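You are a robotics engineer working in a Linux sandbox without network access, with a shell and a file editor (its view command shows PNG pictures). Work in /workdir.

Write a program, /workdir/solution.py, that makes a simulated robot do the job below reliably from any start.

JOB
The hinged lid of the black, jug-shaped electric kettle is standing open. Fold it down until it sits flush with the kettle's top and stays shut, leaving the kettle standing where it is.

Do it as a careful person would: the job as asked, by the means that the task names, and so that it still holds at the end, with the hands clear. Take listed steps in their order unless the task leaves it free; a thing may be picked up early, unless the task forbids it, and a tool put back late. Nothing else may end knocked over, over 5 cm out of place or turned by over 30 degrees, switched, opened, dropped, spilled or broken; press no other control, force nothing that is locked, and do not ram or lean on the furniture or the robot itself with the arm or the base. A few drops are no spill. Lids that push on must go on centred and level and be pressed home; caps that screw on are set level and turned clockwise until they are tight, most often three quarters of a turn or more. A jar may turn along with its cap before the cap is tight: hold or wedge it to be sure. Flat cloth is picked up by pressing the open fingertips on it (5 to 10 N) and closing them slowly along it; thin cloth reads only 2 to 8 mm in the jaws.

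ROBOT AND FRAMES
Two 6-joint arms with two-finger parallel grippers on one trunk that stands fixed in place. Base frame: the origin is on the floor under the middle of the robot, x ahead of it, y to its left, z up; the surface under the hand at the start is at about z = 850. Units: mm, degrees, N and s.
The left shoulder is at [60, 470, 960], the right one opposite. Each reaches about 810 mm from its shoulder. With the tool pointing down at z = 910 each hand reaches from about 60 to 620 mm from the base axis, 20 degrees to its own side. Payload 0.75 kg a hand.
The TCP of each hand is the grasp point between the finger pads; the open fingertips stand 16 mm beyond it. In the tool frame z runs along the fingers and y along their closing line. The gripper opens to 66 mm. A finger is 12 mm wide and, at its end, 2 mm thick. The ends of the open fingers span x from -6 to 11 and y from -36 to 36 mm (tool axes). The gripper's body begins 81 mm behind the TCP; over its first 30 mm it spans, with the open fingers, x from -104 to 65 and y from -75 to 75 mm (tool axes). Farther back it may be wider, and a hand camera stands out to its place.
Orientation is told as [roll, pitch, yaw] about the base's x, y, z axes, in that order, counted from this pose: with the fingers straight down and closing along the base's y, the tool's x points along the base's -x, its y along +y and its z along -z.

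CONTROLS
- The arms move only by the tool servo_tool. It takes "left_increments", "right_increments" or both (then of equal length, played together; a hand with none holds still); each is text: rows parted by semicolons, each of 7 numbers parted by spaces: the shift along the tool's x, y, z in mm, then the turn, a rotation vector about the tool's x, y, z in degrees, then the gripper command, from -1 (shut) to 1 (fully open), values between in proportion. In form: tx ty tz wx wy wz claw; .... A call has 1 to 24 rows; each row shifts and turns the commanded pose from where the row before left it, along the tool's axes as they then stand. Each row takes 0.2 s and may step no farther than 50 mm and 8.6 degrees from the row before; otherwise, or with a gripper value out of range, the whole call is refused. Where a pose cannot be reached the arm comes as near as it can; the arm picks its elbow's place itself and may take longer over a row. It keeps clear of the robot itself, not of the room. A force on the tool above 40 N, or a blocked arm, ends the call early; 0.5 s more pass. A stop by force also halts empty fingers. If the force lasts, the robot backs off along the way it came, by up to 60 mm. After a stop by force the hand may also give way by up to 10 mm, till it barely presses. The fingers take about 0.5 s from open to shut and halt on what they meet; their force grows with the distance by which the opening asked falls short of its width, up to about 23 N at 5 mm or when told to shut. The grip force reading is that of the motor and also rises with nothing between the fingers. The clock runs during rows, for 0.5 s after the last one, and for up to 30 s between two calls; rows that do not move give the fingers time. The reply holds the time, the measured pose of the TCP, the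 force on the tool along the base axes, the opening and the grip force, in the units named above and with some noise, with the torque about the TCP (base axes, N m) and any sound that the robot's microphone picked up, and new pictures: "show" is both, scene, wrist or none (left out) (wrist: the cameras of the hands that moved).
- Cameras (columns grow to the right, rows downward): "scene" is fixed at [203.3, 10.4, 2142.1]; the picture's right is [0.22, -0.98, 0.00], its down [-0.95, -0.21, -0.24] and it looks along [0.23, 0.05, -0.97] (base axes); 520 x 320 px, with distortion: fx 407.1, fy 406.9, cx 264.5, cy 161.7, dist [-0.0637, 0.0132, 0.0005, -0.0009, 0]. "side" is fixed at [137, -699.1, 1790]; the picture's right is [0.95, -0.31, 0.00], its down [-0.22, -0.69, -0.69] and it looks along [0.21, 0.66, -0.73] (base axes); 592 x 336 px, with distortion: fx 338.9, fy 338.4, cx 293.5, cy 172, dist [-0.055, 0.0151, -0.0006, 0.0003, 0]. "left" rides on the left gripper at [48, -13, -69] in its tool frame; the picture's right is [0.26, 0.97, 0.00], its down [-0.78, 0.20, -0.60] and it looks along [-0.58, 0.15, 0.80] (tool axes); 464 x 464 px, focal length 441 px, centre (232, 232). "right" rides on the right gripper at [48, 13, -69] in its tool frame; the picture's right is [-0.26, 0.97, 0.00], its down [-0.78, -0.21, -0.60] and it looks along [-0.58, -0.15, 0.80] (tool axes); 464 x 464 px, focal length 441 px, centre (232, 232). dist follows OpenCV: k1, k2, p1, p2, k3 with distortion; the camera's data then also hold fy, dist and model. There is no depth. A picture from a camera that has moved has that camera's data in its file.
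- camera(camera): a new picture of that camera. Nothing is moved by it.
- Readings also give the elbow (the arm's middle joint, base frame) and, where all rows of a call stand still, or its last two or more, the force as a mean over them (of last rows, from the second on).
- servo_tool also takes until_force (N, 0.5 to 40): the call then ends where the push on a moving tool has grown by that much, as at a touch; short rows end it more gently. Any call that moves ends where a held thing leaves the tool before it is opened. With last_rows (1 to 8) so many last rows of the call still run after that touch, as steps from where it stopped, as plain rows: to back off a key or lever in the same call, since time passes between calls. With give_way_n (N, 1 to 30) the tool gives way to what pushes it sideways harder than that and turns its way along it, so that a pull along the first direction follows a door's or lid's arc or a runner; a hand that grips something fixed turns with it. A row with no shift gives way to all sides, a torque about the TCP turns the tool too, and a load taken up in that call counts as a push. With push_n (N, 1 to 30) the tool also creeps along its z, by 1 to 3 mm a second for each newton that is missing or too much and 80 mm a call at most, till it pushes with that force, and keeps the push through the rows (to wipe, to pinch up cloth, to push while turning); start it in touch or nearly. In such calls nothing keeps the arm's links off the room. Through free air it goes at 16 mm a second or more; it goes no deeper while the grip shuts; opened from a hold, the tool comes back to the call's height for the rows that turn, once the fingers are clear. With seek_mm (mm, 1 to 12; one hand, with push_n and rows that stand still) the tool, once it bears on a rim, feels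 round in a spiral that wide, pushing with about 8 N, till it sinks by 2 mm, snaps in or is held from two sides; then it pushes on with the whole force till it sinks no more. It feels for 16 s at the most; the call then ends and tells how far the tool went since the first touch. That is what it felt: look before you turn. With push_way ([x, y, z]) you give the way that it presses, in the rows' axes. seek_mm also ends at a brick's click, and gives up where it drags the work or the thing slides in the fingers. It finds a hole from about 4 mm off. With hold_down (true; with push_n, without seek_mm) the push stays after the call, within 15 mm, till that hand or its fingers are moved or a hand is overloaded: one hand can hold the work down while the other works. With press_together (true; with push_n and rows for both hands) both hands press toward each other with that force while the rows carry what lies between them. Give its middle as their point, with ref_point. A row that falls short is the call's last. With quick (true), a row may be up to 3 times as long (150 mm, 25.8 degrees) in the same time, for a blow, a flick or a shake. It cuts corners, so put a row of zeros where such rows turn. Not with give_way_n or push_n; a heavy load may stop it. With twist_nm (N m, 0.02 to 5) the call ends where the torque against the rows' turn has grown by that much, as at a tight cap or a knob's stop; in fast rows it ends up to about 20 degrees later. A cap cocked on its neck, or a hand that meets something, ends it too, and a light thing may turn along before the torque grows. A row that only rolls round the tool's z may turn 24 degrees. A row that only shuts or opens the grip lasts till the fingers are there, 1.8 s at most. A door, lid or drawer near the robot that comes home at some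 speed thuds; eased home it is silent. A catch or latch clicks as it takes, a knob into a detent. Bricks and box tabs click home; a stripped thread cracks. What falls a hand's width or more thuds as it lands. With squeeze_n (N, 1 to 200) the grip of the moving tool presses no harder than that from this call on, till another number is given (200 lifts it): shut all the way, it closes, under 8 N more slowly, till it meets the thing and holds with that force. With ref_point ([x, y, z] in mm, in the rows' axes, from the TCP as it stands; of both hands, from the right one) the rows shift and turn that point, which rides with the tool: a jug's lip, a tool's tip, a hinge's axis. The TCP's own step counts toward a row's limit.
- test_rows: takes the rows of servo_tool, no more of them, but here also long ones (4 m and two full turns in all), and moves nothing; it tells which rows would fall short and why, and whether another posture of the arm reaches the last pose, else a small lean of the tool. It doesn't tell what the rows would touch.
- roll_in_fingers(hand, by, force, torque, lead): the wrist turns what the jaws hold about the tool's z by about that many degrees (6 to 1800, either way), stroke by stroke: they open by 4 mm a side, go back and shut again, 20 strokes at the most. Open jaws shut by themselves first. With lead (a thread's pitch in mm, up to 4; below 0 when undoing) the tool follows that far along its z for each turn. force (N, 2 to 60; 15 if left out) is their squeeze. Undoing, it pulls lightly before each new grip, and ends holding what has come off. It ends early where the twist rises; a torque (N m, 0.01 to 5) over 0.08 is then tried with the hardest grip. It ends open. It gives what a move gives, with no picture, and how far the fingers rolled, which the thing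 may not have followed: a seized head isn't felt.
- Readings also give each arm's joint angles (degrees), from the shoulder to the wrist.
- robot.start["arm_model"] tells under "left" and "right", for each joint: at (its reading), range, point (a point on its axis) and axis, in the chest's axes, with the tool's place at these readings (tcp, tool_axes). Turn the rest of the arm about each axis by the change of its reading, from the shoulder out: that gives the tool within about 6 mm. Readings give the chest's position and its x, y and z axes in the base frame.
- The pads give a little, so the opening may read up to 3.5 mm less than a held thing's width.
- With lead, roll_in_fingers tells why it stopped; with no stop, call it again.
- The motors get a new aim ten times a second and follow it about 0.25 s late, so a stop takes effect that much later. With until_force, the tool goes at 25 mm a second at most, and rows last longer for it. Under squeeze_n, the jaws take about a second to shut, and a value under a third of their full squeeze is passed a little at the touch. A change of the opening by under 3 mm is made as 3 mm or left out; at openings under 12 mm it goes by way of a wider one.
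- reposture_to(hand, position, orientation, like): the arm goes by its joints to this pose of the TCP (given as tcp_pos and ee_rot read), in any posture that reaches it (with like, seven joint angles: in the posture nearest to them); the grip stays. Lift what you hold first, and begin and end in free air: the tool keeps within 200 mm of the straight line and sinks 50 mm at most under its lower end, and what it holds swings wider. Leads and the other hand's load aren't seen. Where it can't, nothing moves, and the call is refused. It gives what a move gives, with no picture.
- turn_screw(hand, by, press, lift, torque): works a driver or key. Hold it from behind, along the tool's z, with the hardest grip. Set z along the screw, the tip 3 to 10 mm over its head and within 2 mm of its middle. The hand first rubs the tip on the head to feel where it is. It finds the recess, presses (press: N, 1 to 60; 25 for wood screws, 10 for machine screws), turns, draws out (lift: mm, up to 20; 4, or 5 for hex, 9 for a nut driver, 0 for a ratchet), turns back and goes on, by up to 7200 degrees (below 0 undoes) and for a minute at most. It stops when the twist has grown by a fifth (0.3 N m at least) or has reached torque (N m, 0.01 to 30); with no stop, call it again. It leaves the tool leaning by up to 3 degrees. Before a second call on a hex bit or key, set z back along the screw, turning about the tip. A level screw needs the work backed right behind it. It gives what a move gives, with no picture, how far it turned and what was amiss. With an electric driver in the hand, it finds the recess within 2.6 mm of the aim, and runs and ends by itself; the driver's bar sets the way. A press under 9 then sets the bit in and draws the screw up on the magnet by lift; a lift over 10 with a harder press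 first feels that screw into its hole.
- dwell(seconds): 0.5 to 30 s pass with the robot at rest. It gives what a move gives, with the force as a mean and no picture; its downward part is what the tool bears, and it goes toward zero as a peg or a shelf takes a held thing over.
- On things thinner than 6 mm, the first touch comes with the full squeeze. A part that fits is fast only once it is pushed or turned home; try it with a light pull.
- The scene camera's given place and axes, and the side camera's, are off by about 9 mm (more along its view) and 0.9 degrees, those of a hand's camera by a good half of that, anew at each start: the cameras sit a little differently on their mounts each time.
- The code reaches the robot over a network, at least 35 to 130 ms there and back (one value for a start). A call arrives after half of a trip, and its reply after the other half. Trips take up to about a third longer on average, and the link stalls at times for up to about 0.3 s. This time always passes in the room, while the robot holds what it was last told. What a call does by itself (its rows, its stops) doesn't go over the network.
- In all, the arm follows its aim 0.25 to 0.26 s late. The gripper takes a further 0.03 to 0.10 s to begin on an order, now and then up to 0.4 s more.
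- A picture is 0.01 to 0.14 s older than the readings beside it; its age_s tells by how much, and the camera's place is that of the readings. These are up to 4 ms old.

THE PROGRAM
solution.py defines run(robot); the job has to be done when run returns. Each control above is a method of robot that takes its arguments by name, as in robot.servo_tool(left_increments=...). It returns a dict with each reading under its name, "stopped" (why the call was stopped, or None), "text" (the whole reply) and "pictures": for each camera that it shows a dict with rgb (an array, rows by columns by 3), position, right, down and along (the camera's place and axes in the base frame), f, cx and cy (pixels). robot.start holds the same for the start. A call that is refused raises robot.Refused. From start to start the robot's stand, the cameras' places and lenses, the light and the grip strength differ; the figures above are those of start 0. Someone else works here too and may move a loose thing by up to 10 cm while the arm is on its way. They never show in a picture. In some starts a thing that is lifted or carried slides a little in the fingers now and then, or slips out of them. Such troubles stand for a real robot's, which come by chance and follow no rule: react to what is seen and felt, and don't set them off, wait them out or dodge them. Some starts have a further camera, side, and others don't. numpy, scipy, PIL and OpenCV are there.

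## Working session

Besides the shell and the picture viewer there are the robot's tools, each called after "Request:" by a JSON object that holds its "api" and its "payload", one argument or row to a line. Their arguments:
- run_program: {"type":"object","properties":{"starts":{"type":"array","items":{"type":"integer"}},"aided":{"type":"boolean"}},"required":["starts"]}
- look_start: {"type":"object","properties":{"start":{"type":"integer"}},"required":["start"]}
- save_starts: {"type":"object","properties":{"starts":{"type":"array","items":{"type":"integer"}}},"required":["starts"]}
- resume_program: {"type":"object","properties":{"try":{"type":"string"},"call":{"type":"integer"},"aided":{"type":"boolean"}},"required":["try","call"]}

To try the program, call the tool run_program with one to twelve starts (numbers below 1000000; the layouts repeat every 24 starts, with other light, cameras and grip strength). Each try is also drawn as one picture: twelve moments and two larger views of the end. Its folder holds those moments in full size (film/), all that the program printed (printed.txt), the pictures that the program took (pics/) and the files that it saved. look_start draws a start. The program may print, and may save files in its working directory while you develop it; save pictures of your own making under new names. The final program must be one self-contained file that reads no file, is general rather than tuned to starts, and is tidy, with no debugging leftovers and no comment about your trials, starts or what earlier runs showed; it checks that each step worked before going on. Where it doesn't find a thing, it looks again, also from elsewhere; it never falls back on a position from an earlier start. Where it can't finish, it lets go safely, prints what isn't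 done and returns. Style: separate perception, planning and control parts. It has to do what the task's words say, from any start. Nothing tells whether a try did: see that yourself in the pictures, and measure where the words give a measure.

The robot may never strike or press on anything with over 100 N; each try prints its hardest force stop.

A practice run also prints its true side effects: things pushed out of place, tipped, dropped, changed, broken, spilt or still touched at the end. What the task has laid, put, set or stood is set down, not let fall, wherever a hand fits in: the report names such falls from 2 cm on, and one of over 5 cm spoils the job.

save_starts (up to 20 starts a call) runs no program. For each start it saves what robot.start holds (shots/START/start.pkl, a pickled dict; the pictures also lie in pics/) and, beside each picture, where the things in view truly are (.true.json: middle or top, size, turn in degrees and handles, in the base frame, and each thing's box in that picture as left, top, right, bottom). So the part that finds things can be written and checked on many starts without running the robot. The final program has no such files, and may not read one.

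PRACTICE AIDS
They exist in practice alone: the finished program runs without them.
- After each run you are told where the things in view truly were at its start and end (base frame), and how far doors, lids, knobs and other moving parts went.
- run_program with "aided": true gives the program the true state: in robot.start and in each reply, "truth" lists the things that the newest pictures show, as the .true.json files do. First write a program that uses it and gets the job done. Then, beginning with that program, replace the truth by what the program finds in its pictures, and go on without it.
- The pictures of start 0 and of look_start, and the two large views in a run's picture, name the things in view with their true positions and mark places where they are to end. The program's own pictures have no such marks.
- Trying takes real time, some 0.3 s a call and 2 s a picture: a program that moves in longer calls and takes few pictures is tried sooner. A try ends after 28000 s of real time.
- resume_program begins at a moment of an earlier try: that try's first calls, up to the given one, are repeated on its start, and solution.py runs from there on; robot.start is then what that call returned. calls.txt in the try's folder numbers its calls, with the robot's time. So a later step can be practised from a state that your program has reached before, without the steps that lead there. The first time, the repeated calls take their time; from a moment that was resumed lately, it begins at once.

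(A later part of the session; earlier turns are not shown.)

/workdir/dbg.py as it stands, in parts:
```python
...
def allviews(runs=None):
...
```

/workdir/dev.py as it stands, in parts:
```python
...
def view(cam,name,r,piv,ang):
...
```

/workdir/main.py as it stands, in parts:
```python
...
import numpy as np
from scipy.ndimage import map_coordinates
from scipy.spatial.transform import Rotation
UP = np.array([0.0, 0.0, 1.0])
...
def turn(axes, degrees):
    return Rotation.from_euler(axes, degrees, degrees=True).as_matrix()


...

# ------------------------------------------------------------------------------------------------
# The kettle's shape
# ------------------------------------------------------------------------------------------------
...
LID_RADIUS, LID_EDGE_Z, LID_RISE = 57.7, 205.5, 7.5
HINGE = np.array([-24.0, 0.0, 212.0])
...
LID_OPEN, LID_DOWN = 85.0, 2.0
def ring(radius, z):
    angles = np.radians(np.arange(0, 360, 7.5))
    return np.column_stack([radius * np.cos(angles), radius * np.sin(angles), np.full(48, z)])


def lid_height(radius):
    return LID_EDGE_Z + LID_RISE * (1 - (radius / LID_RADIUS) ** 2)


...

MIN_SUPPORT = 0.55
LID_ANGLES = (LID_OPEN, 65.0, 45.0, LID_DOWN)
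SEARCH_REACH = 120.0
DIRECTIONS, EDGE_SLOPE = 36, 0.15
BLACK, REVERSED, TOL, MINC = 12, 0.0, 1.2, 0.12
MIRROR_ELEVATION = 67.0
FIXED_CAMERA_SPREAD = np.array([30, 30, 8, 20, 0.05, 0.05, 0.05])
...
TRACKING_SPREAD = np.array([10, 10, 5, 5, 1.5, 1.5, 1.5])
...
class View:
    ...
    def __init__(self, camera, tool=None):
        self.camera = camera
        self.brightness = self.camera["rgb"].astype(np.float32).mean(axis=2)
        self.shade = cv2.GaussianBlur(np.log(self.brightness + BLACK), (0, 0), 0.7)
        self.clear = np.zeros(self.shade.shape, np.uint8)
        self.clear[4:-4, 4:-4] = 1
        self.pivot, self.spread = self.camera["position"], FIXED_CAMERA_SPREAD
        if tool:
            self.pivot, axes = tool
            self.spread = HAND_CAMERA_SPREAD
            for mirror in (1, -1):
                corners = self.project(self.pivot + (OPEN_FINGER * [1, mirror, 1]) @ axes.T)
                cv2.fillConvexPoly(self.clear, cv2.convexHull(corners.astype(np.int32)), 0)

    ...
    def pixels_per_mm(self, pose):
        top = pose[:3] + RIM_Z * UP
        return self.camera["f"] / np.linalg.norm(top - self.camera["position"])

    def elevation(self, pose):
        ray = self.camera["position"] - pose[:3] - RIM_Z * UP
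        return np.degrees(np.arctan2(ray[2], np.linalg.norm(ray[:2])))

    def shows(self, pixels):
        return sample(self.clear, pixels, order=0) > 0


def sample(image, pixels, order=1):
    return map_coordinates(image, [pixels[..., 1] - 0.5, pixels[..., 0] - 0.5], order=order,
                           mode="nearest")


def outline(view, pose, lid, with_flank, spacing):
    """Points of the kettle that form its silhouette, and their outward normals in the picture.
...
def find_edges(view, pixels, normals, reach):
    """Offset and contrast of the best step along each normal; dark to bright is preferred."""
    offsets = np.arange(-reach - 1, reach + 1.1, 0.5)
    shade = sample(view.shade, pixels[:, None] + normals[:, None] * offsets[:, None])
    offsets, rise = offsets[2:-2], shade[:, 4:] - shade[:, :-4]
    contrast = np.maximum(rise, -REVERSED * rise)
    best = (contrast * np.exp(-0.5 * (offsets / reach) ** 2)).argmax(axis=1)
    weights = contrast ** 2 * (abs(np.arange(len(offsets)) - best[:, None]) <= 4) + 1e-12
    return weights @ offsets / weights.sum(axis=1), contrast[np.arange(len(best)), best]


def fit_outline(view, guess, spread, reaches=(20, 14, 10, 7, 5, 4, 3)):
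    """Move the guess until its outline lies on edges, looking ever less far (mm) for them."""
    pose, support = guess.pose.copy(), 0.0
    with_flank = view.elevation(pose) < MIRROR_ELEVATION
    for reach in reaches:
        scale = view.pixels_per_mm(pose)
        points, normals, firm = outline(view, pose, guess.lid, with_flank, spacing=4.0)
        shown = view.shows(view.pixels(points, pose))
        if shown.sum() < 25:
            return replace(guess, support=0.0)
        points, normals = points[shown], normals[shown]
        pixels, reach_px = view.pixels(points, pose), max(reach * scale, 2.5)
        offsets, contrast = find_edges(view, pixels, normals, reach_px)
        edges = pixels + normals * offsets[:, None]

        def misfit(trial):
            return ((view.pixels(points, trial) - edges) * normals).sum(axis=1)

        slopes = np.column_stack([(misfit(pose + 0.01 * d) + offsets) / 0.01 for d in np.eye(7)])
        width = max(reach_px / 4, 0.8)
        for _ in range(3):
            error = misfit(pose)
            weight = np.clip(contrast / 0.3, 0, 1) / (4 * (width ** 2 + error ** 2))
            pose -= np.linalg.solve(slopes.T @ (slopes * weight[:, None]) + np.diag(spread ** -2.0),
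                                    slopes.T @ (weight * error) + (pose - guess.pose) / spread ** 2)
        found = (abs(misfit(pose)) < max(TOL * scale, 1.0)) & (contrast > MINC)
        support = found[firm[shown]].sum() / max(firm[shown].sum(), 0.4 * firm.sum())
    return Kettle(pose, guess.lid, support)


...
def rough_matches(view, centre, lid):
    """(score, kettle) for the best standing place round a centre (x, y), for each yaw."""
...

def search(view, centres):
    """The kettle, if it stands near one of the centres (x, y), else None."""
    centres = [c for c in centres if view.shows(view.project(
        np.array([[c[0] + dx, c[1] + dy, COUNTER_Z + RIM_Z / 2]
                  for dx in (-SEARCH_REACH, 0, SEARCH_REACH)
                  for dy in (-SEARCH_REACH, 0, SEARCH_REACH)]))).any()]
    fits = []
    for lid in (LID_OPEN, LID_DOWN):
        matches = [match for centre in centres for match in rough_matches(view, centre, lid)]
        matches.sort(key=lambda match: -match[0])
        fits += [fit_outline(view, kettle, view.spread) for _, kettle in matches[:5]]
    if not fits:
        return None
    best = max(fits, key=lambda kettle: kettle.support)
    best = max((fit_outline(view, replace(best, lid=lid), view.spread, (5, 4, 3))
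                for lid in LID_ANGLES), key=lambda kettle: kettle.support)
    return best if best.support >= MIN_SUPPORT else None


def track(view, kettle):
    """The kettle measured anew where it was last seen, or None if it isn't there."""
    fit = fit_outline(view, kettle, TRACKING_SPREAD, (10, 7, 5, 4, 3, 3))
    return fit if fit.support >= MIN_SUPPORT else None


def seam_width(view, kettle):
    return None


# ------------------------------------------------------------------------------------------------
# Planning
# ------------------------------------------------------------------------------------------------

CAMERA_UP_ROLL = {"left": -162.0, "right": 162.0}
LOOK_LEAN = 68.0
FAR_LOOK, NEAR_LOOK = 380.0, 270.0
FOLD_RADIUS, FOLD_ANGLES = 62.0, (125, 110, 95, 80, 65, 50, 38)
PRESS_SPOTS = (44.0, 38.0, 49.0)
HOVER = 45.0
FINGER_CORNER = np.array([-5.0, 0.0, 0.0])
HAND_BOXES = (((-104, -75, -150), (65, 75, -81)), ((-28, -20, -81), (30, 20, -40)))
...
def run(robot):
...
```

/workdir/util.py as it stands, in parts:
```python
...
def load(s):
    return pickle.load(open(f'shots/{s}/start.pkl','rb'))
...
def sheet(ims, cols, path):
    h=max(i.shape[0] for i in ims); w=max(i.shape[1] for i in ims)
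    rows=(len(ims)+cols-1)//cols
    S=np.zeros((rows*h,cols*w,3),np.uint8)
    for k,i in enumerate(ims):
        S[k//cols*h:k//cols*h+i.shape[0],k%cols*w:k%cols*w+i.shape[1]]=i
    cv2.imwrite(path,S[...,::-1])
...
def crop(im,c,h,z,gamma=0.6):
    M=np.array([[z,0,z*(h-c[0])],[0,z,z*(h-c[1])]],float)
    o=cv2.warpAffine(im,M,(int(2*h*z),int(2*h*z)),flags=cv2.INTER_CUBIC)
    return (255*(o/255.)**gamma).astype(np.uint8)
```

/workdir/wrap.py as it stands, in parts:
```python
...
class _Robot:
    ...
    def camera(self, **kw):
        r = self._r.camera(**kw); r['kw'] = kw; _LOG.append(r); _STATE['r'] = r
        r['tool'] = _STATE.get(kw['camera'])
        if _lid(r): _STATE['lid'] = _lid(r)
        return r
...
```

```bash
cd /workdir && python - <<'E'
s=open('main.py').read()
s=s.replace("\nBLACK, REVERSED, TOL, MINC = 12, 0.0, 1.2, 0.12","").replace("self.brightness + BLACK","self.brightness + 40").replace("-REVERSED * rise","-0.6 * rise")
s=s.replace("max(TOL * scale, 1.0)) & (contrast > MINC)","max(1.5 * scale, 1.0)) & (contrast > 0.07)").replace("MIN_SUPPORT = 0.55","MIN_SUPPORT = 0.72")
s=s.replace("DIRECTIONS, EDGE_SLOPE = 36, 0.15","DIRECTIONS, EDGE_SLOPE = 36, 0.12")
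s=s.replace("LID_ANGLES = (LID_OPEN, 65.0, 45.0, LID_DOWN)\n","")
old=s[s.index('def search('):s.index('# ------------------------------------------------------------------------------------------------\n# Planning')]
s=s.replace(old,'''def search(view, centres):
    """The kettle, if it stands near one of the centres (x, y), else None."""
    fits = []
    for lid in (LID_OPEN, LID_DOWN):
        matches = [match for centre in centres for match in rough_matches(view, centre, lid)]
        matches.sort(key=lambda match: -match[0])
        fits += [fit_outline(view, kettle, view.spread) for _, kettle in matches[:6]]
    best = max(fits, key=lambda kettle: kettle.support)
    return best if best.support >= MIN_SUPPORT else None


def track(view, kettle):
    """The kettle measured anew where it was last seen, or None if it isn't there."""
    fit = fit_outline(view, kettle, TRACKING_SPREAD, (14, 10, 7, 5, 4, 3, 3))
    return fit if fit.support >= MIN_SUPPORT else None


def mouth_ratio(view, kettle):
    top = np.vstack([ring(r, lid_height(r)) for r in range(10, 55, 4)])
    pixels = view.pixels(top, kettle.pose)
    brightness, shown = sample(view.brightness, pixels), view.shows(pixels)
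    mouth, fixed = shown & (top[:, 0] > HINGE[0] + 8), shown & (top[:, 0] < HINGE[0] - 4)
    return np.percentile(brightness[mouth], 8), np.median(brightness[fixed]),np.percentile(brightness[fixed],20), np.median(brightness[mouth])


def seam_width(view, kettle):
    """The width of the black gap under the lid's front edge, or None if it faces away."""
    toward = (view.camera["position"] - kettle.pose[:3]) @ turn("z", kettle.pose[3])
    angles = np.radians([side * angle for side in (-1, 1) for angle in range(20, 62, 2)])
    outward = np.column_stack([np.cos(angles), np.sin(angles), np.zeros(len(angles))])
    outward = outward[outward @ toward > 0.85 * np.linalg.norm(toward[:2])]
    radii = np.arange(LID_RADIUS - 8, LID_RADIUS + 8, 0.25)
    pixels = view.pixels(outward[:, None] * radii[:, None] + LID_EDGE_Z * UP, kettle.pose)
    pixels = pixels[view.shows(pixels).all(axis=1)]
    if len(pixels) < 8:
        return None
    profiles = sample(view.brightness, pixels)
    filled = grey_closing(profiles, size=(1, 21))
    darkness = uniform_filter1d(1 - profiles / np.maximum(filled, 1), 16, axis=1) * 4
    return np.median(darkness.max(axis=1))


''')
s=s.replace("from scipy.ndimage import map_coordinates","from scipy.ndimage import grey_closing, map_coordinates, uniform_filter1d")
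open('main.py','w').write(s)
E
cat > t8.py <<'E'
from dbg import *
from multiprocessing import Pool
V=[v for v in allviews() if v.name!='scene' and v.truth]
def f(i):
    v=V[i]
    return M.search(v,[v.true[:2]]) if v.what=='search' else None
with Pool(2) as p: K=p.map(f,range(len(V)))
for i,v in enumerate(V):
    if v.what=='track': K[i]=M.track(v,K[i-1])
pickle.dump(K,open('K.pkl','wb'))
for v,k in zip(V,K):
    if k is None: print(v.run,v.name,v.what,None); continue
    m=np.array(M.mouth_ratio(v,k)); w=M.seam_width(v,k)
    print(v.run[4:],v.name,v.what,v.ang,(k.pose-v.true)[:4].round(0),int(k.lid),round(k.support,2),m.round(0),(m[0]/m[1:]).round(2),w and round(w,2))
E
export OMP_NUM_THREADS=1 OPENBLAS_NUM_THREADS=1; python t8.py
```

```text
start0 right search 84.8 [ 2. -7.  8. -0.] 85 0.96 [ 4. 47. 37. 24.] [0.09 0.11 0.17] None
start0 right search 84.8 [  7. -15.   9.  -3.] 85 0.89 [ 5. 45. 38. 25.] [0.1  0.12 0.18] None
start0 right search 2.7 [  8. -13.   9.  -3.] 2 0.96 [41. 48. 39. 66.] [0.86 1.04 0.62] None
start0 left search 2.7 [1. 0. 9. 0.] 2 0.99 [47. 46. 40. 55.] [1.02 1.16 0.85] 2.01
start0 left search 2.7 [ 3.  4. 10.  1.] 2 0.98 [48. 46. 41. 57.] [1.03 1.17 0.84] 1.83
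009_start0 left track None
start0 left search -0.0 [3. 4. 8. 1.] 2 0.9 [48. 44. 38. 59.] [1.09 1.28 0.81] 1.12
start1 right search 84.8 [-1. 10.  2.  0.] 85 0.95 [13. 69. 56. 41.] [0.19 0.23 0.32] None
start1 right search 84.8 [-5. 12.  2.  1.] 85 0.94 [15. 72. 59. 41.] [0.21 0.26 0.38] None
start1 right search 2.6 [-5. 12.  2.  1.] 2 0.94 [62. 80. 65. 84.] [0.78 0.96 0.74] None
start1 left search 2.6 [-2.  2. 10.  2.] 2 0.97 [52. 53. 45. 59.] [0.97 1.17 0.88] 1.8
start1 left search 2.6 [-4.  0. 10.  2.] 2 0.99 [57. 60. 50. 65.] [0.96 1.13 0.89] 1.81
start1 left track 2.6 [-3. -3. 10.  3.] 2 1.0 [57. 70. 44. 61.] [0.81 1.3  0.93] 1.56
start1 left search -0.0 [-5. -0. 10.  2.] 2 0.99 [60. 62. 51. 70.] [0.97 1.18 0.86] 0.95
start2 right search 84.8 [ 1.  3. -1.  1.] 85 0.96 [12. 71. 58. 37.] [0.16 0.2  0.31] None
start2 right search 84.8 [ 5. -3. -0. -1.] 85 0.89 [11. 69. 58. 36.] [0.16 0.2  0.32] None
start2 right search 2.7 [ 5. -4. -0. -1.] 2 0.92 [59. 74. 62. 89.] [0.8  0.96 0.66] None
start2 left search 2.7 [ 9.  1. -8. -0.] 2 0.95 [46. 45. 40. 54.] [1.02 1.15 0.86] 1.44
start2 left search 2.7 [ 9.  1. -8. -1.] 2 0.97 [46. 45. 41. 55.] [1.02 1.13 0.84] 1.6
start2 left track 2.7 [ 7.  3. -7. -1.] 2 0.99 [42. 48. 36. 49.] [0.88 1.18 0.86] 1.45
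start2 left search -0.0 [ 9.  1. -9. -1.] 2 0.97 [51. 49. 42. 62.] [1.03 1.21 0.82] 0.83
start3 right search 84.8 [ 6.  3.  5. -1.] 85 0.99 [16. 77. 64. 43.] [0.2  0.24 0.36] None
start3 right search 84.8 [ 3.  3.  5. -0.] 85 0.91 [12. 62. 52. 32.] [0.19 0.23 0.37] None
start3 right search 2.7 [ 3.  2.  5. -1.] 2 0.94 [ 68.  86.  74. 100.] [0.79 0.92 0.68] None
start3 left search 2.7 [-2. -9.  2. -1.] 2 0.96 [46. 47. 40. 54.] [0.99 1.15 0.87] 1.63
start3 left search 2.7 [ 0. -6.  2. -1.] 2 0.97 [48. 49. 41. 56.] [0.97 1.18 0.85] 1.62
start3 left track 2.7 [-2. -4. -2. -2.] 2 0.73 [46. 45. 35. 54.] [1.03 1.32 0.85] 1.37
start3 left search -0.0 [ 0. -6.  1. -1.] 2 0.97 [50. 50. 43. 62.] [1.   1.17 0.82] 0.82
start4 right search 84.8 [-10.   8.  10.   1.] 85 0.94 [13. 70. 58. 43.] [0.18 0.22 0.29] None
start4 right search 84.8 [-13.  10.  10.   2.] 85 0.91 [19. 74. 61. 44.] [0.26 0.31 0.43] None
start4 right search 2.7 [-13.  10.  10.   2.] 2 0.93 [64. 84. 70. 89.] [0.76 0.9  0.71] None
start4 left search 2.7 [-4. -6.  9. -1.] 2 0.93 [55. 56. 48. 62.] [0.98 1.14 0.88] 1.21
start4 left search 2.7 [-3. -4.  9. -1.] 2 0.98 [59. 61. 51. 68.] [0.96 1.15 0.87] 1.39
start4 left track 2.7 [-1. -5.  9. -0.] 2 0.93 [54. 66. 43. 58.] [0.81 1.24 0.92] 1.53
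start4 left search -0.0 [-3. -4.  9. -1.] 2 0.9 [63. 65. 53. 76.] [0.97 1.21 0.84] 0.77
start5 right search 84.8 [ 7. -1. -4. -1.] 85 0.93 [17. 77. 62. 47.] [0.22 0.27 0.36] None
start5 right search 84.8 [ 6. -1. -5. -1.] 85 0.89 [15. 70. 58. 42.] [0.21 0.25 0.35] None
start5 right search 2.7 [ 5. -1. -5. -1.] 2 0.92 [59. 73. 60. 86.] [0.81 0.98 0.68] None
start5 left search 2.7 [ -7. -10.  -0.  -1.] 2 0.97 [62. 65. 54. 67.] [0.95 1.14 0.92] 1.45
start5 left search 2.7 [-11. -11.  -1.  -2.] 2 0.98 [59. 65. 53. 65.] [0.91 1.12 0.91] 1.59
start5 left track 2.7 [-9. -9. -0. -2.] 2 1.0 [62. 72. 51. 67.] [0.85 1.21 0.92] 1.49
start5 left search -0.0 [-12. -11.  -0.  -2.] 2 0.95 [60. 65. 53. 68.] [0.92 1.13 0.88] 0.76
start6 right search 84.8 [-2.  7. -3.  0.] 85 0.98 [11. 64. 53. 35.] [0.17 0.2  0.31] None
start6 right search 84.8 [-6.  9. -2.  1.] 85 0.9 [16. 66. 52. 33.] [0.25 0.31 0.49] None
start6 right search 2.6 [-6.  8. -2.  1.] 2 0.94 [49. 63. 51. 70.] [0.78 0.96 0.7 ] None
start6 left search 2.6 [ 7.  1. -8.  0.] 2 0.93 [42. 41. 34. 50.] [1.03 1.23 0.85] 0.94
start6 left search 2.6 [ 8.  2. -9.  0.] 2 0.95 [51. 50. 43. 60.] [1.02 1.19 0.84] 1.23
start6 left track 2.6 [ 5.  5. -9.  1.] 2 0.98 [41. 47. 39. 51.] [0.88 1.08 0.81] 1.06
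start6 left search -0.0 [ 8.  3. -9.  1.] 2 0.96 [46. 43. 37. 58.] [1.08 1.26 0.8 ] 0.72
start7 right search 84.8 [-5.  4. 12. -1.] 85 0.95 [15. 74. 60. 41.] [0.21 0.26 0.37] None
start7 right search 84.8 [-6.  2. 12. -1.] 85 0.87 [17. 79. 66. 45.] [0.22 0.26 0.38] None
start7 right search 2.6 [-6.  2. 12. -2.] 2 0.92 [64. 78. 65. 92.] [0.83 0.98 0.69] None
start7 left search 2.6 [ 1.  5. -8.  1.] 2 0.94 [56. 56. 48. 64.] [1.   1.16 0.87] 1.22
start7 left search 2.6 [ 2.  6. -8.  0.] 2 0.96 [58. 57. 50. 68.] [1.01 1.16 0.86] 1.4
start7 left track 2.6 [ 2.  6. -8.  1.] 2 0.97 [62. 69. 52. 69.] [0.9  1.2  0.91] 1.49
start7 left search -0.0 [ 1.  7. -8.  0.] 2 0.98 [62. 61. 51. 76.] [1.02 1.22 0.82] 0.77
start8 right search 84.8 [ 5. -3. -3. -1.] 85 0.97 [11. 62. 49. 33.] [0.17 0.21 0.32] None
start8 right search 84.8 [ 6. -7. -3. -3.] 85 0.92 [13. 64. 53. 35.] [0.2  0.24 0.36] None
start8 right search 2.6 [ 6. -8. -2. -4.] 2 0.95 [60. 73. 62. 92.] [0.82 0.97 0.64] None
start8 left search 2.6 [-6. -1. 10.  0.] 2 1.0 [55. 57. 47. 63.] [0.97 1.17 0.88] 2.04
start8 left search 2.6 [-7. -0. 10. -0.] 2 0.97 [55. 58. 47. 62.] [0.95 1.16 0.88] 1.89
start8 left track 2.6 [-5. -2. 11. -1.] 2 0.78 [55. 63. 45. 60.] [0.88 1.22 0.93] 1.61
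start8 left search -0.0 [-7. -1.  9. -0.] 2 1.0 [61. 62. 51. 72.] [0.99 1.2  0.85] 1.15
```

```bash
cd /workdir && cat > t5.py <<'E'
from dbg import *
V=[v for v in allviews() if v.name!='scene' and v.truth]; K=pickle.load(open('K.pkl','rb'))
M.MIN_SUPPORT=0
ims=[]
for i,v in enumerate(V):
  if v.what=='track':
    k=M.track(v,K[i-1])
    P,N,F=M.outline(v,k.pose,k.lid,False,4.); U=v.pixels(P,k.pose); sc=v.pixels_per_mm(k.pose)
    off,c=M.find_edges(v,U,N,3*sc); print(v.elevation(k.pose).round(),(k.pose-K[i-1].pose).round(1),k.support)
    cc=np.array([232,232.]); h=232; z=1.3
    o=crop(v.camera['rgb'],cc-.5,h,z,.7)
    for u in v.pixels(P,K[i-1].pose): cv2.circle(o,tuple(np.round(((u-cc+h)*z-.5)*8).astype(int)),8,(0,0,255),-1,shift=3)
    for u,a,b,f,s in zip(U,off,c,F,v.shows(U)):
        if s: cv2.circle(o,tuple(np.round(((u-cc+h)*z-.5)*8).astype(int)),16,(0,255,0) if abs(a)<1.5*sc and b>.07 else (255,0,0) if b<=.07 else (255,255,0),-1,shift=3)
    ims.append(o)
sheet(ims,3,'v/a.png')
E
python t5.py
```

```text
66.0 [ 1.4 -4.6 -1.6  0.6 -0.1 -0.2 -0. ] 0.7191780821917807
55.0 [ 1.1 -3.6  0.2  0.5 -0.9  0.1 -0.1] 1.0
65.0 [-2.8  2.4  1.1 -0.8 -0.3 -0.5  0.1] 0.9876543209876543
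68.0 [-2.6  2.  -3.8 -1.1  1.   0.8  0.2] 0.7299270072992701
55.0 [ 1.2 -0.8  0.3  0.3 -0.7 -0.2 -0. ] 0.9259259259259259
62.0 [ 1.3  1.8  0.3 -0.2 -0.8 -0.4 -0. ] 1.0
71.0 [-3.1  3.2 -0.4  0.4 -0.2 -0.  -0. ] 0.9836065573770492
61.0 [-0.3  0.1  0.1  0.1 -0.2 -0.5 -0. ] 0.9714285714285714
62.0 [ 1.6 -1.8  1.6 -0.6 -0.3 -0.5  0. ] 0.782608695652174
```

View /workdir/v/a.png

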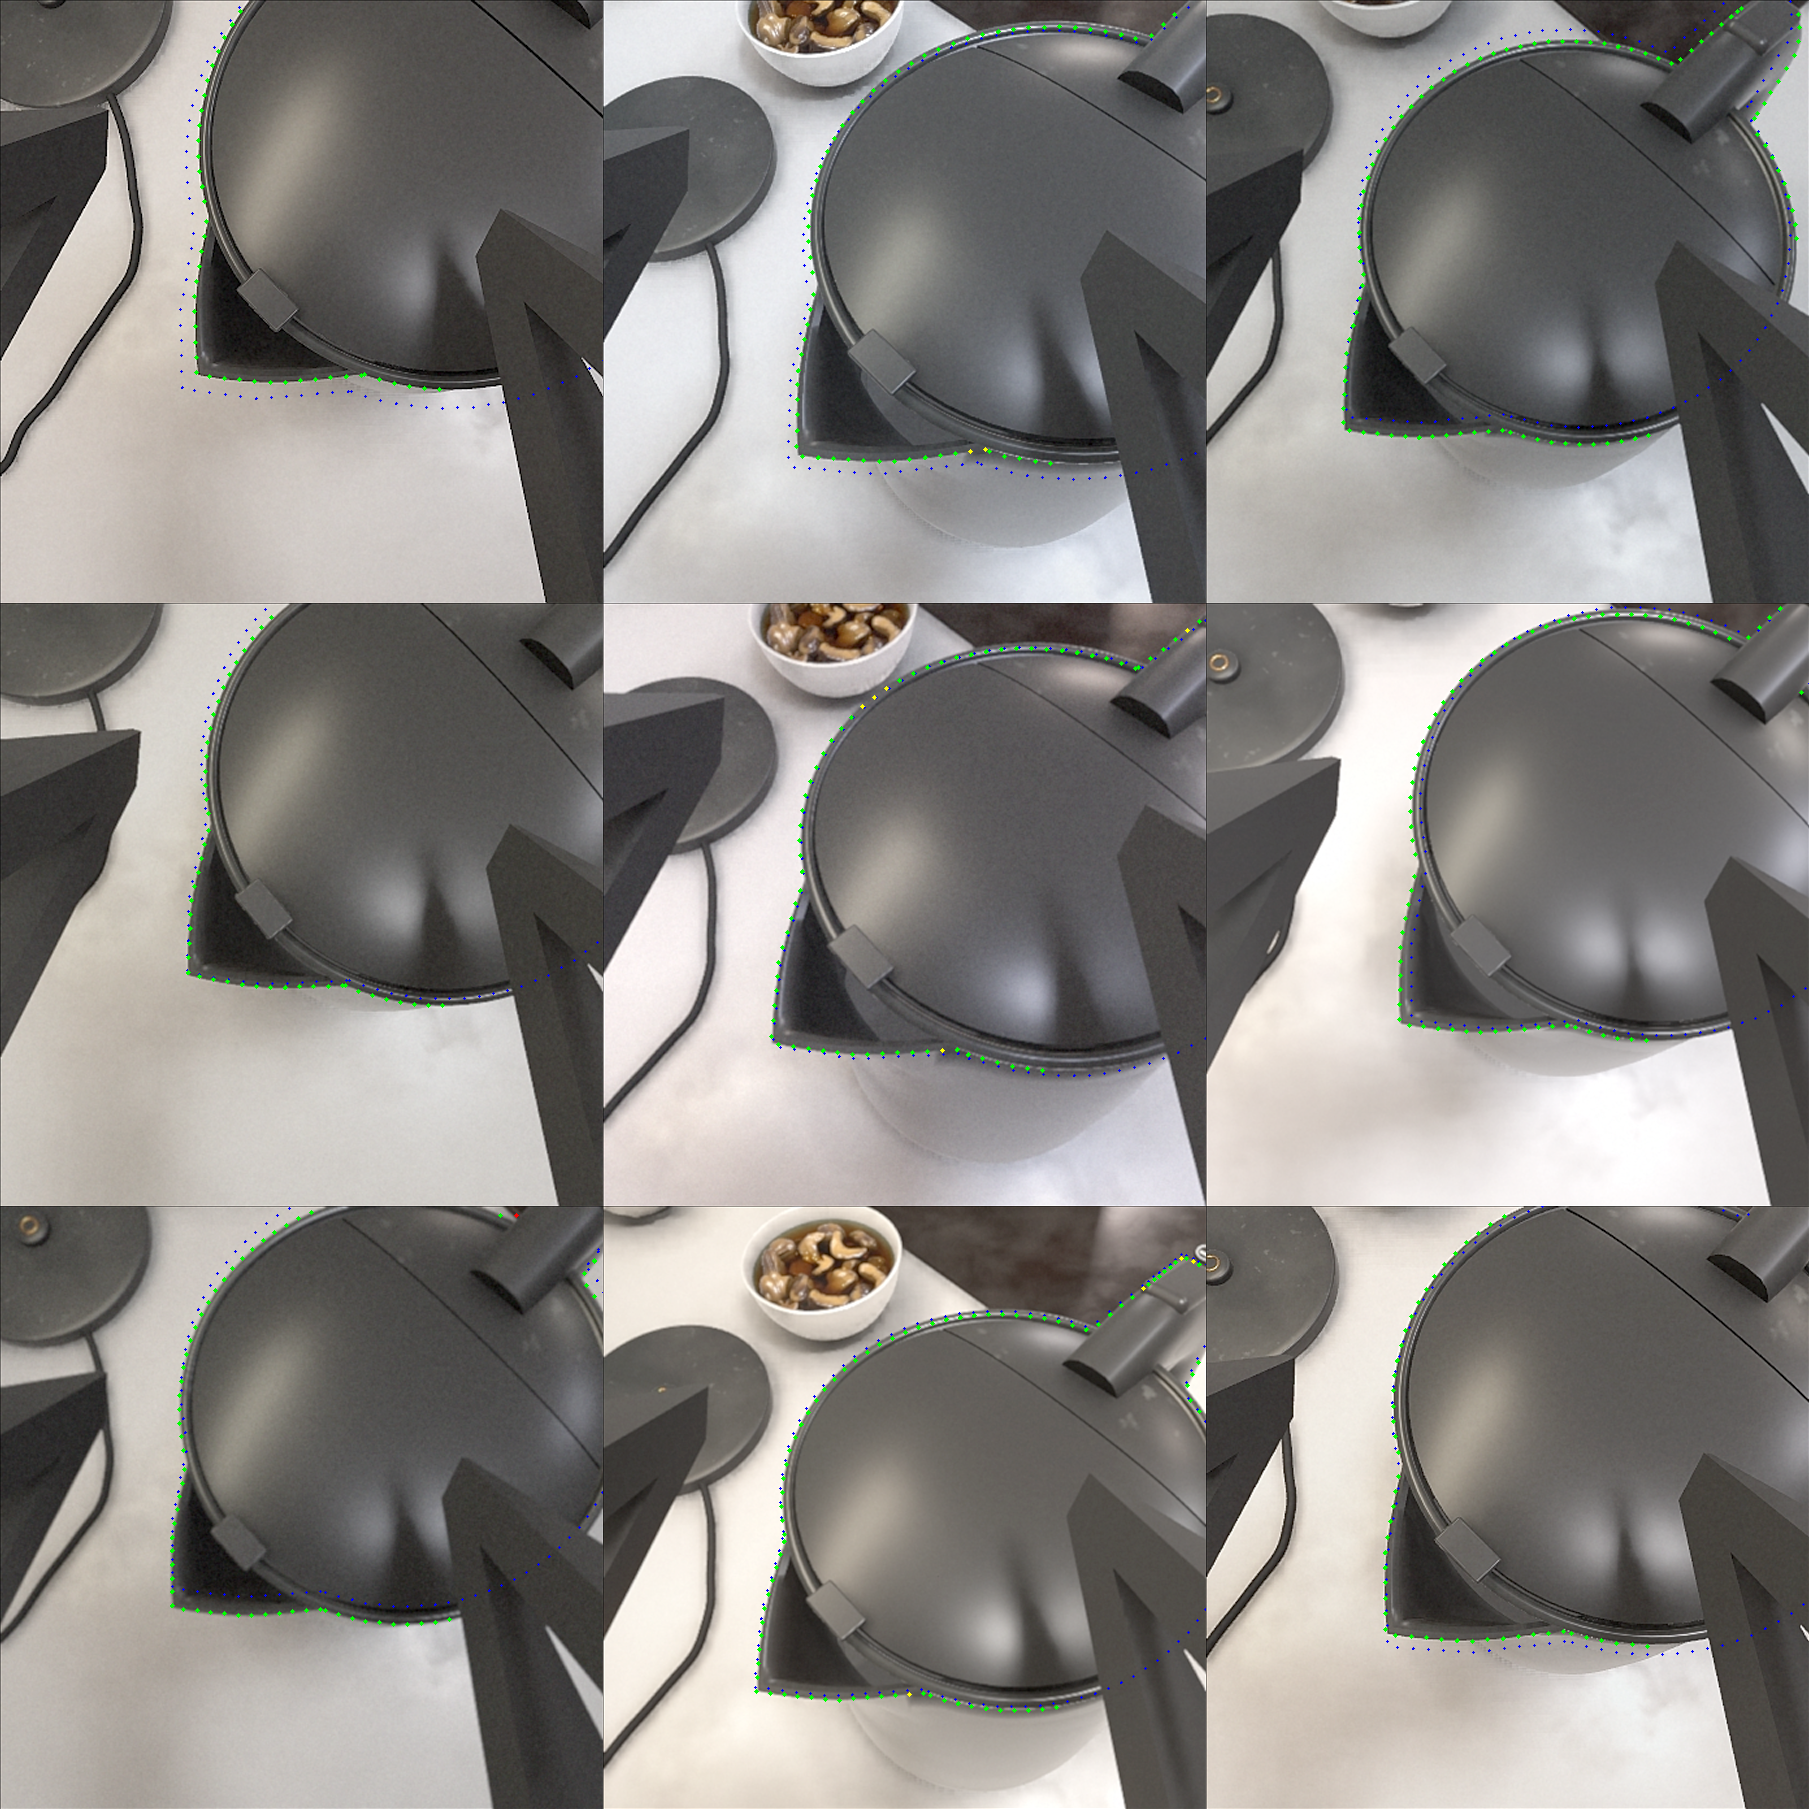

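```bash
cd /workdir && python - <<'E'
s=open('main.py').read()
s=s.replace('''def fit_outline(view, guess, spread, reaches=(20, 14, 10, 7, 5, 4, 3)):
    """Move the guess until its outline lies on edges, looking ever less far (mm) for them."""''','''def fit_outline(view, guess, spread, reaches, least_points):
    """Move the guess until its outline lies on edges, looking ever less far (mm) for them.

    spread tells how far each part of the guess's pose may be off. Where fewer than least_points
    of the outline are in view, those that are lacking count as not found.
    """''')
s=s.replace("max(firm[shown].sum(), 0.4 * firm.sum())","max(firm[shown].sum(), least_points)")
s=s.replace("        fits += [fit_outline(view, kettle, view.spread) for _, kettle in matches[:6]]","        fits += [fit_outline(view, kettle, view.spread, (20, 14, 10, 7, 5, 4, 3), least_points=70)\n                 for _, kettle in matches[:6]]")
s=s.replace("(14, 10, 7, 5, 4, 3, 3))","(10, 7, 5, 4, 3, 3), least_points=35)")
open('main.py','w').write(s)
E
cat > t5.py <<'E'
from dbg import *
from scipy.ndimage import gaussian_filter1d
V=[v for v in allviews() if v.name!='scene' and v.truth]; K=pickle.load(open('K.pkl','rb'))
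def prof(view,kettle):
    toward = (view.camera["position"] - kettle.pose[:3]) @ M.turn("z", kettle.pose[3])
    angles = np.radians(np.arange(-100,100,1.))
    outward = np.column_stack([np.cos(angles), np.sin(angles), np.zeros(len(angles))])
    radii = np.arange(48, 68, 0.2)
    return M.sample(view.brightness, view.pixels(outward[:, None] * radii[:, None] + M.LID_EDGE_Z * M.UP, kettle.pose)).T
ims=[]
for i,v in enumerate(V):
    if i%7 in (4,6):
        p=prof(v,K[i]); im=(255*np.clip(p/np.median(p[:20])/2,0,1)**.8).astype(np.uint8)
        ims.append(np.repeat(cv2.resize(im,None,fx=4,fy=1.6)[...,None],3,2))
sheet(ims,2,'v/a.png')
E
python t5.py
```

```text
(no output)
```

View /workdir/v/a.png

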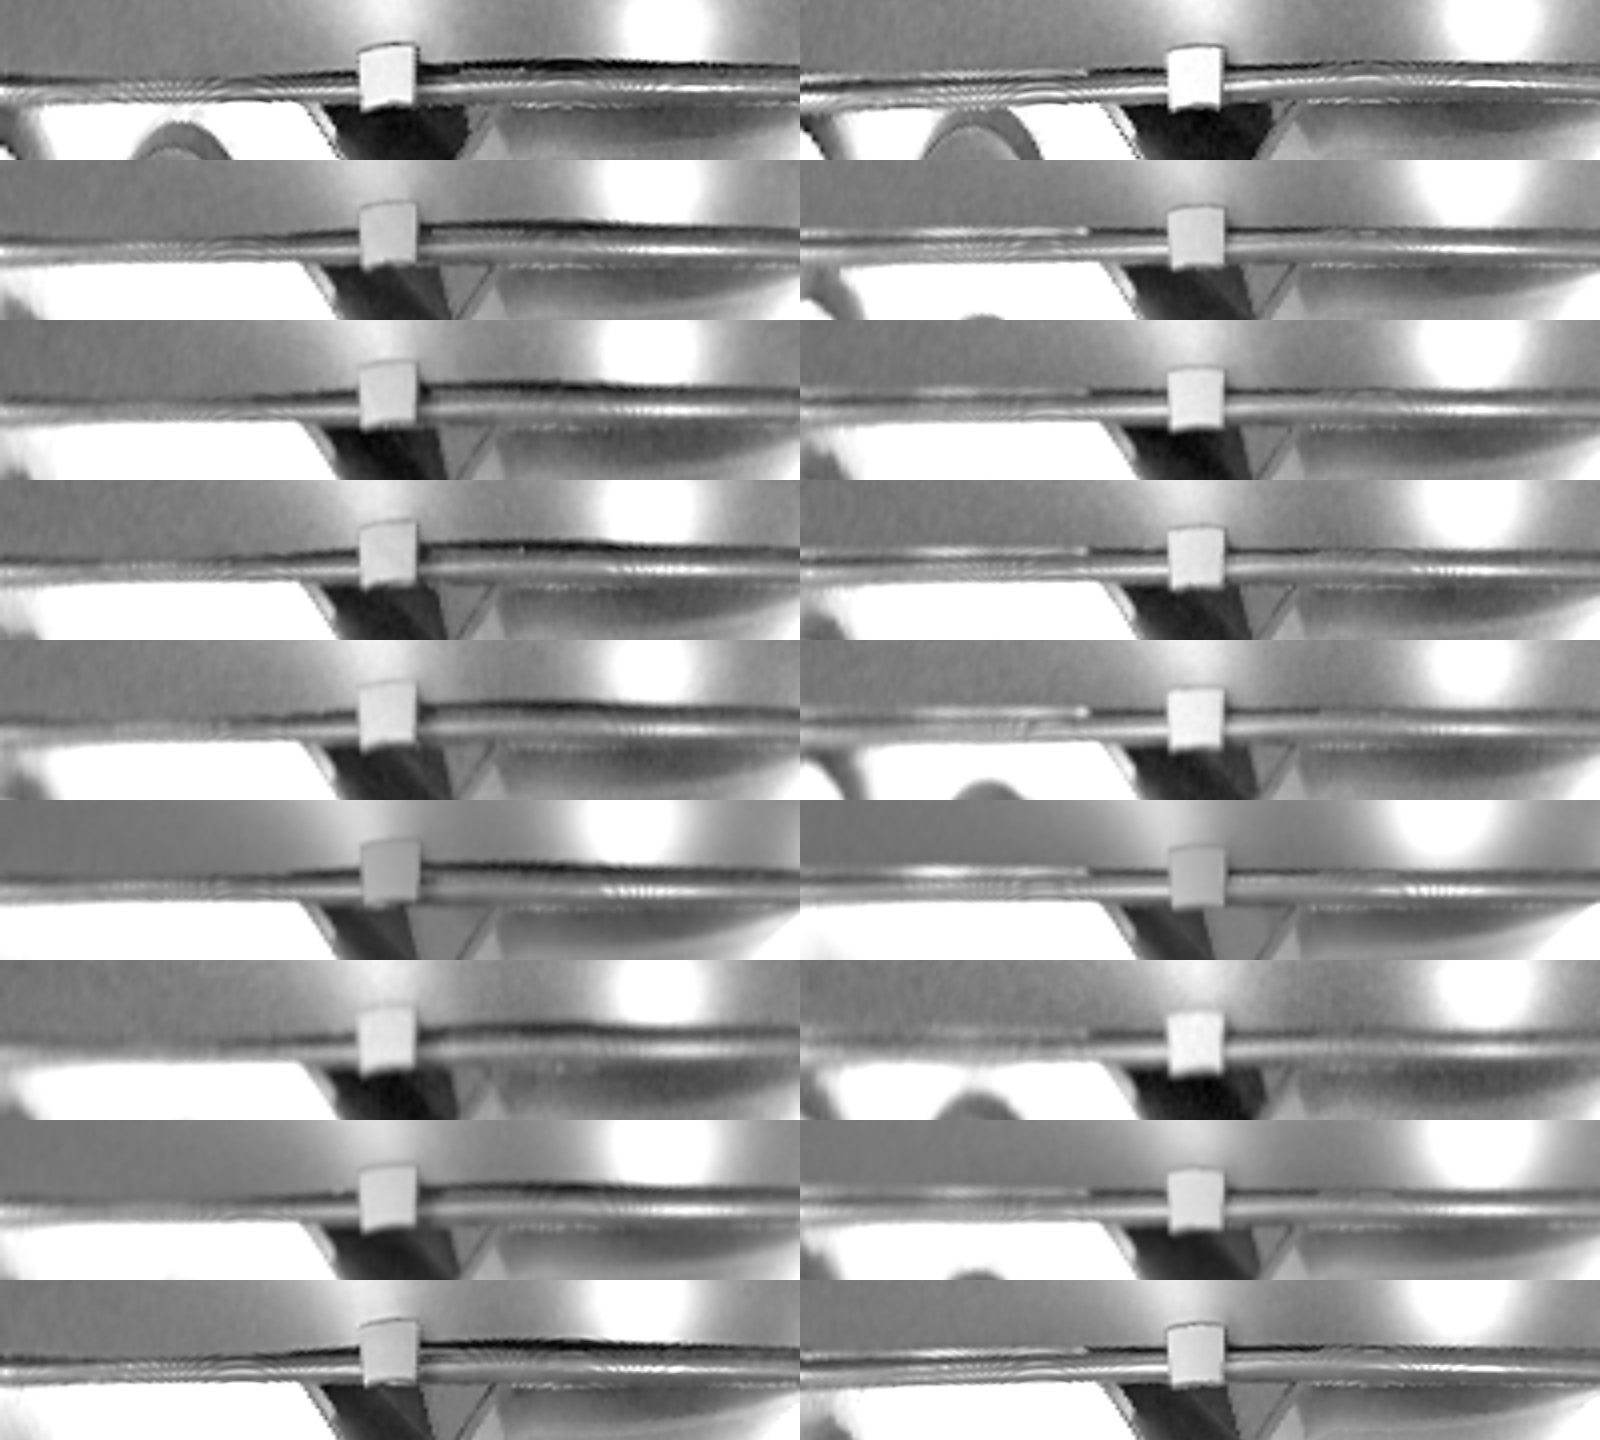

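```bash
cd /workdir && cat > t5.py <<'E'
from dbg import *
from scipy.ndimage import gaussian_filter1d, grey_closing, uniform_filter1d
V=[v for v in allviews() if v.name!='scene' and v.truth]; K=pickle.load(open('K.pkl','rb'))
radii = np.arange(49, 62, 0.25)
def prof(view,kettle,a,b):
    angles = np.radians(np.arange(a,b,1.))
    outward = np.column_stack([np.cos(angles), np.sin(angles), np.zeros(len(angles))])
    return M.sample(view.brightness, view.pixels(outward[:, None] * radii[:, None] + M.LID_EDGE_Z * M.UP, kettle.pose))
np.set_printoptions(linewidth=200)
for a,b in ((32,54),(35,50)):
  R={3:[],4:[],6:[]}
  for i,v in enumerate(V):
    if i%7 in R:
        p=prof(v,K[i],a,b); m=p.mean(0); ref=M.mouth_ratio(v,K[i])[3]; ref2=np.median(m[:12])
        R[i%7].append([np.clip(1-m/ref,0,1).sum()/4, np.clip(1-m/ref2,0,1).sum()/4,1-gaussian_filter1d(m,4).min()/ref,1-gaussian_filter1d(m,4).min()/ref2,np.clip(.8-m/ref,0,1).sum()/4, (1-uniform_filter1d(m,12).min()/ref)*3])
  for j in range(6):
    print(a,b,j,*[np.array(R[k])[:,j].round(2) for k in (4,6)], np.array(R[3])[:,j].min().round(2))
E
python t5.py
```

```text
32 54 0 [2.32 1.68 1.59 1.65 1.46 1.19 1.42 1.43 1.94] [2.52 0.95 0.9  0.87 0.92 0.45 1.54 0.87 1.12] 0.9
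32 54 1 [3.09 3.73 3.53 3.55 3.14 4.1  2.9  3.13 4.23] [1.76 2.37 2.12 2.07 1.63 3.16 1.35 1.71 2.83] 2.8
32 54 2 [0.53 0.4  0.37 0.38 0.36 0.26 0.33 0.36 0.41] [0.41 0.24 0.25 0.22 0.22 0.14 0.25 0.18 0.32] 0.16
32 54 3 [0.61 0.63 0.61 0.62 0.55 0.66 0.51 0.56 0.68] [0.36 0.4  0.4  0.36 0.29 0.51 0.24 0.27 0.5 ] 0.46
32 54 4 [1.35 0.85 0.77 0.8  0.65 0.54 0.58 0.68 1.05] [0.78 0.19 0.17 0.16 0.1  0.01 0.23 0.1  0.33] 0.3
32 54 5 [1.71 1.32 1.21 1.25 1.13 0.94 1.03 1.14 1.43] [1.22 0.73 0.8  0.7  0.65 0.49 0.79 0.55 0.96] 0.59
35 50 0 [2.38 1.7  1.61 1.61 1.5  1.23 1.44 1.45 1.94] [2.67 0.97 0.9  0.91 1.03 0.46 1.85 0.92 1.11] 0.97
35 50 1 [2.97 3.57 3.37 3.37 2.98 4.11 2.71 2.9  4.08] [1.55 2.11 1.89 1.79 1.48 3.   1.2  1.45 2.55] 2.59
35 50 2 [0.55 0.42 0.39 0.4  0.38 0.29 0.35 0.38 0.43] [0.39 0.23 0.24 0.2  0.2  0.15 0.24 0.16 0.3 ] 0.19
35 50 3 [0.61 0.62 0.6  0.6  0.54 0.65 0.5  0.55 0.67] [0.31 0.35 0.35 0.3  0.24 0.49 0.19 0.22 0.46] 0.43
35 50 4 [1.41 0.89 0.79 0.79 0.69 0.57 0.6  0.72 1.06] [0.76 0.19 0.16 0.16 0.1  0.02 0.24 0.08 0.32] 0.29
35 50 5 [1.77 1.37 1.26 1.28 1.2  1.   1.1  1.2  1.44] [1.16 0.71 0.76 0.65 0.61 0.51 0.75 0.51 0.93] 0.66
```

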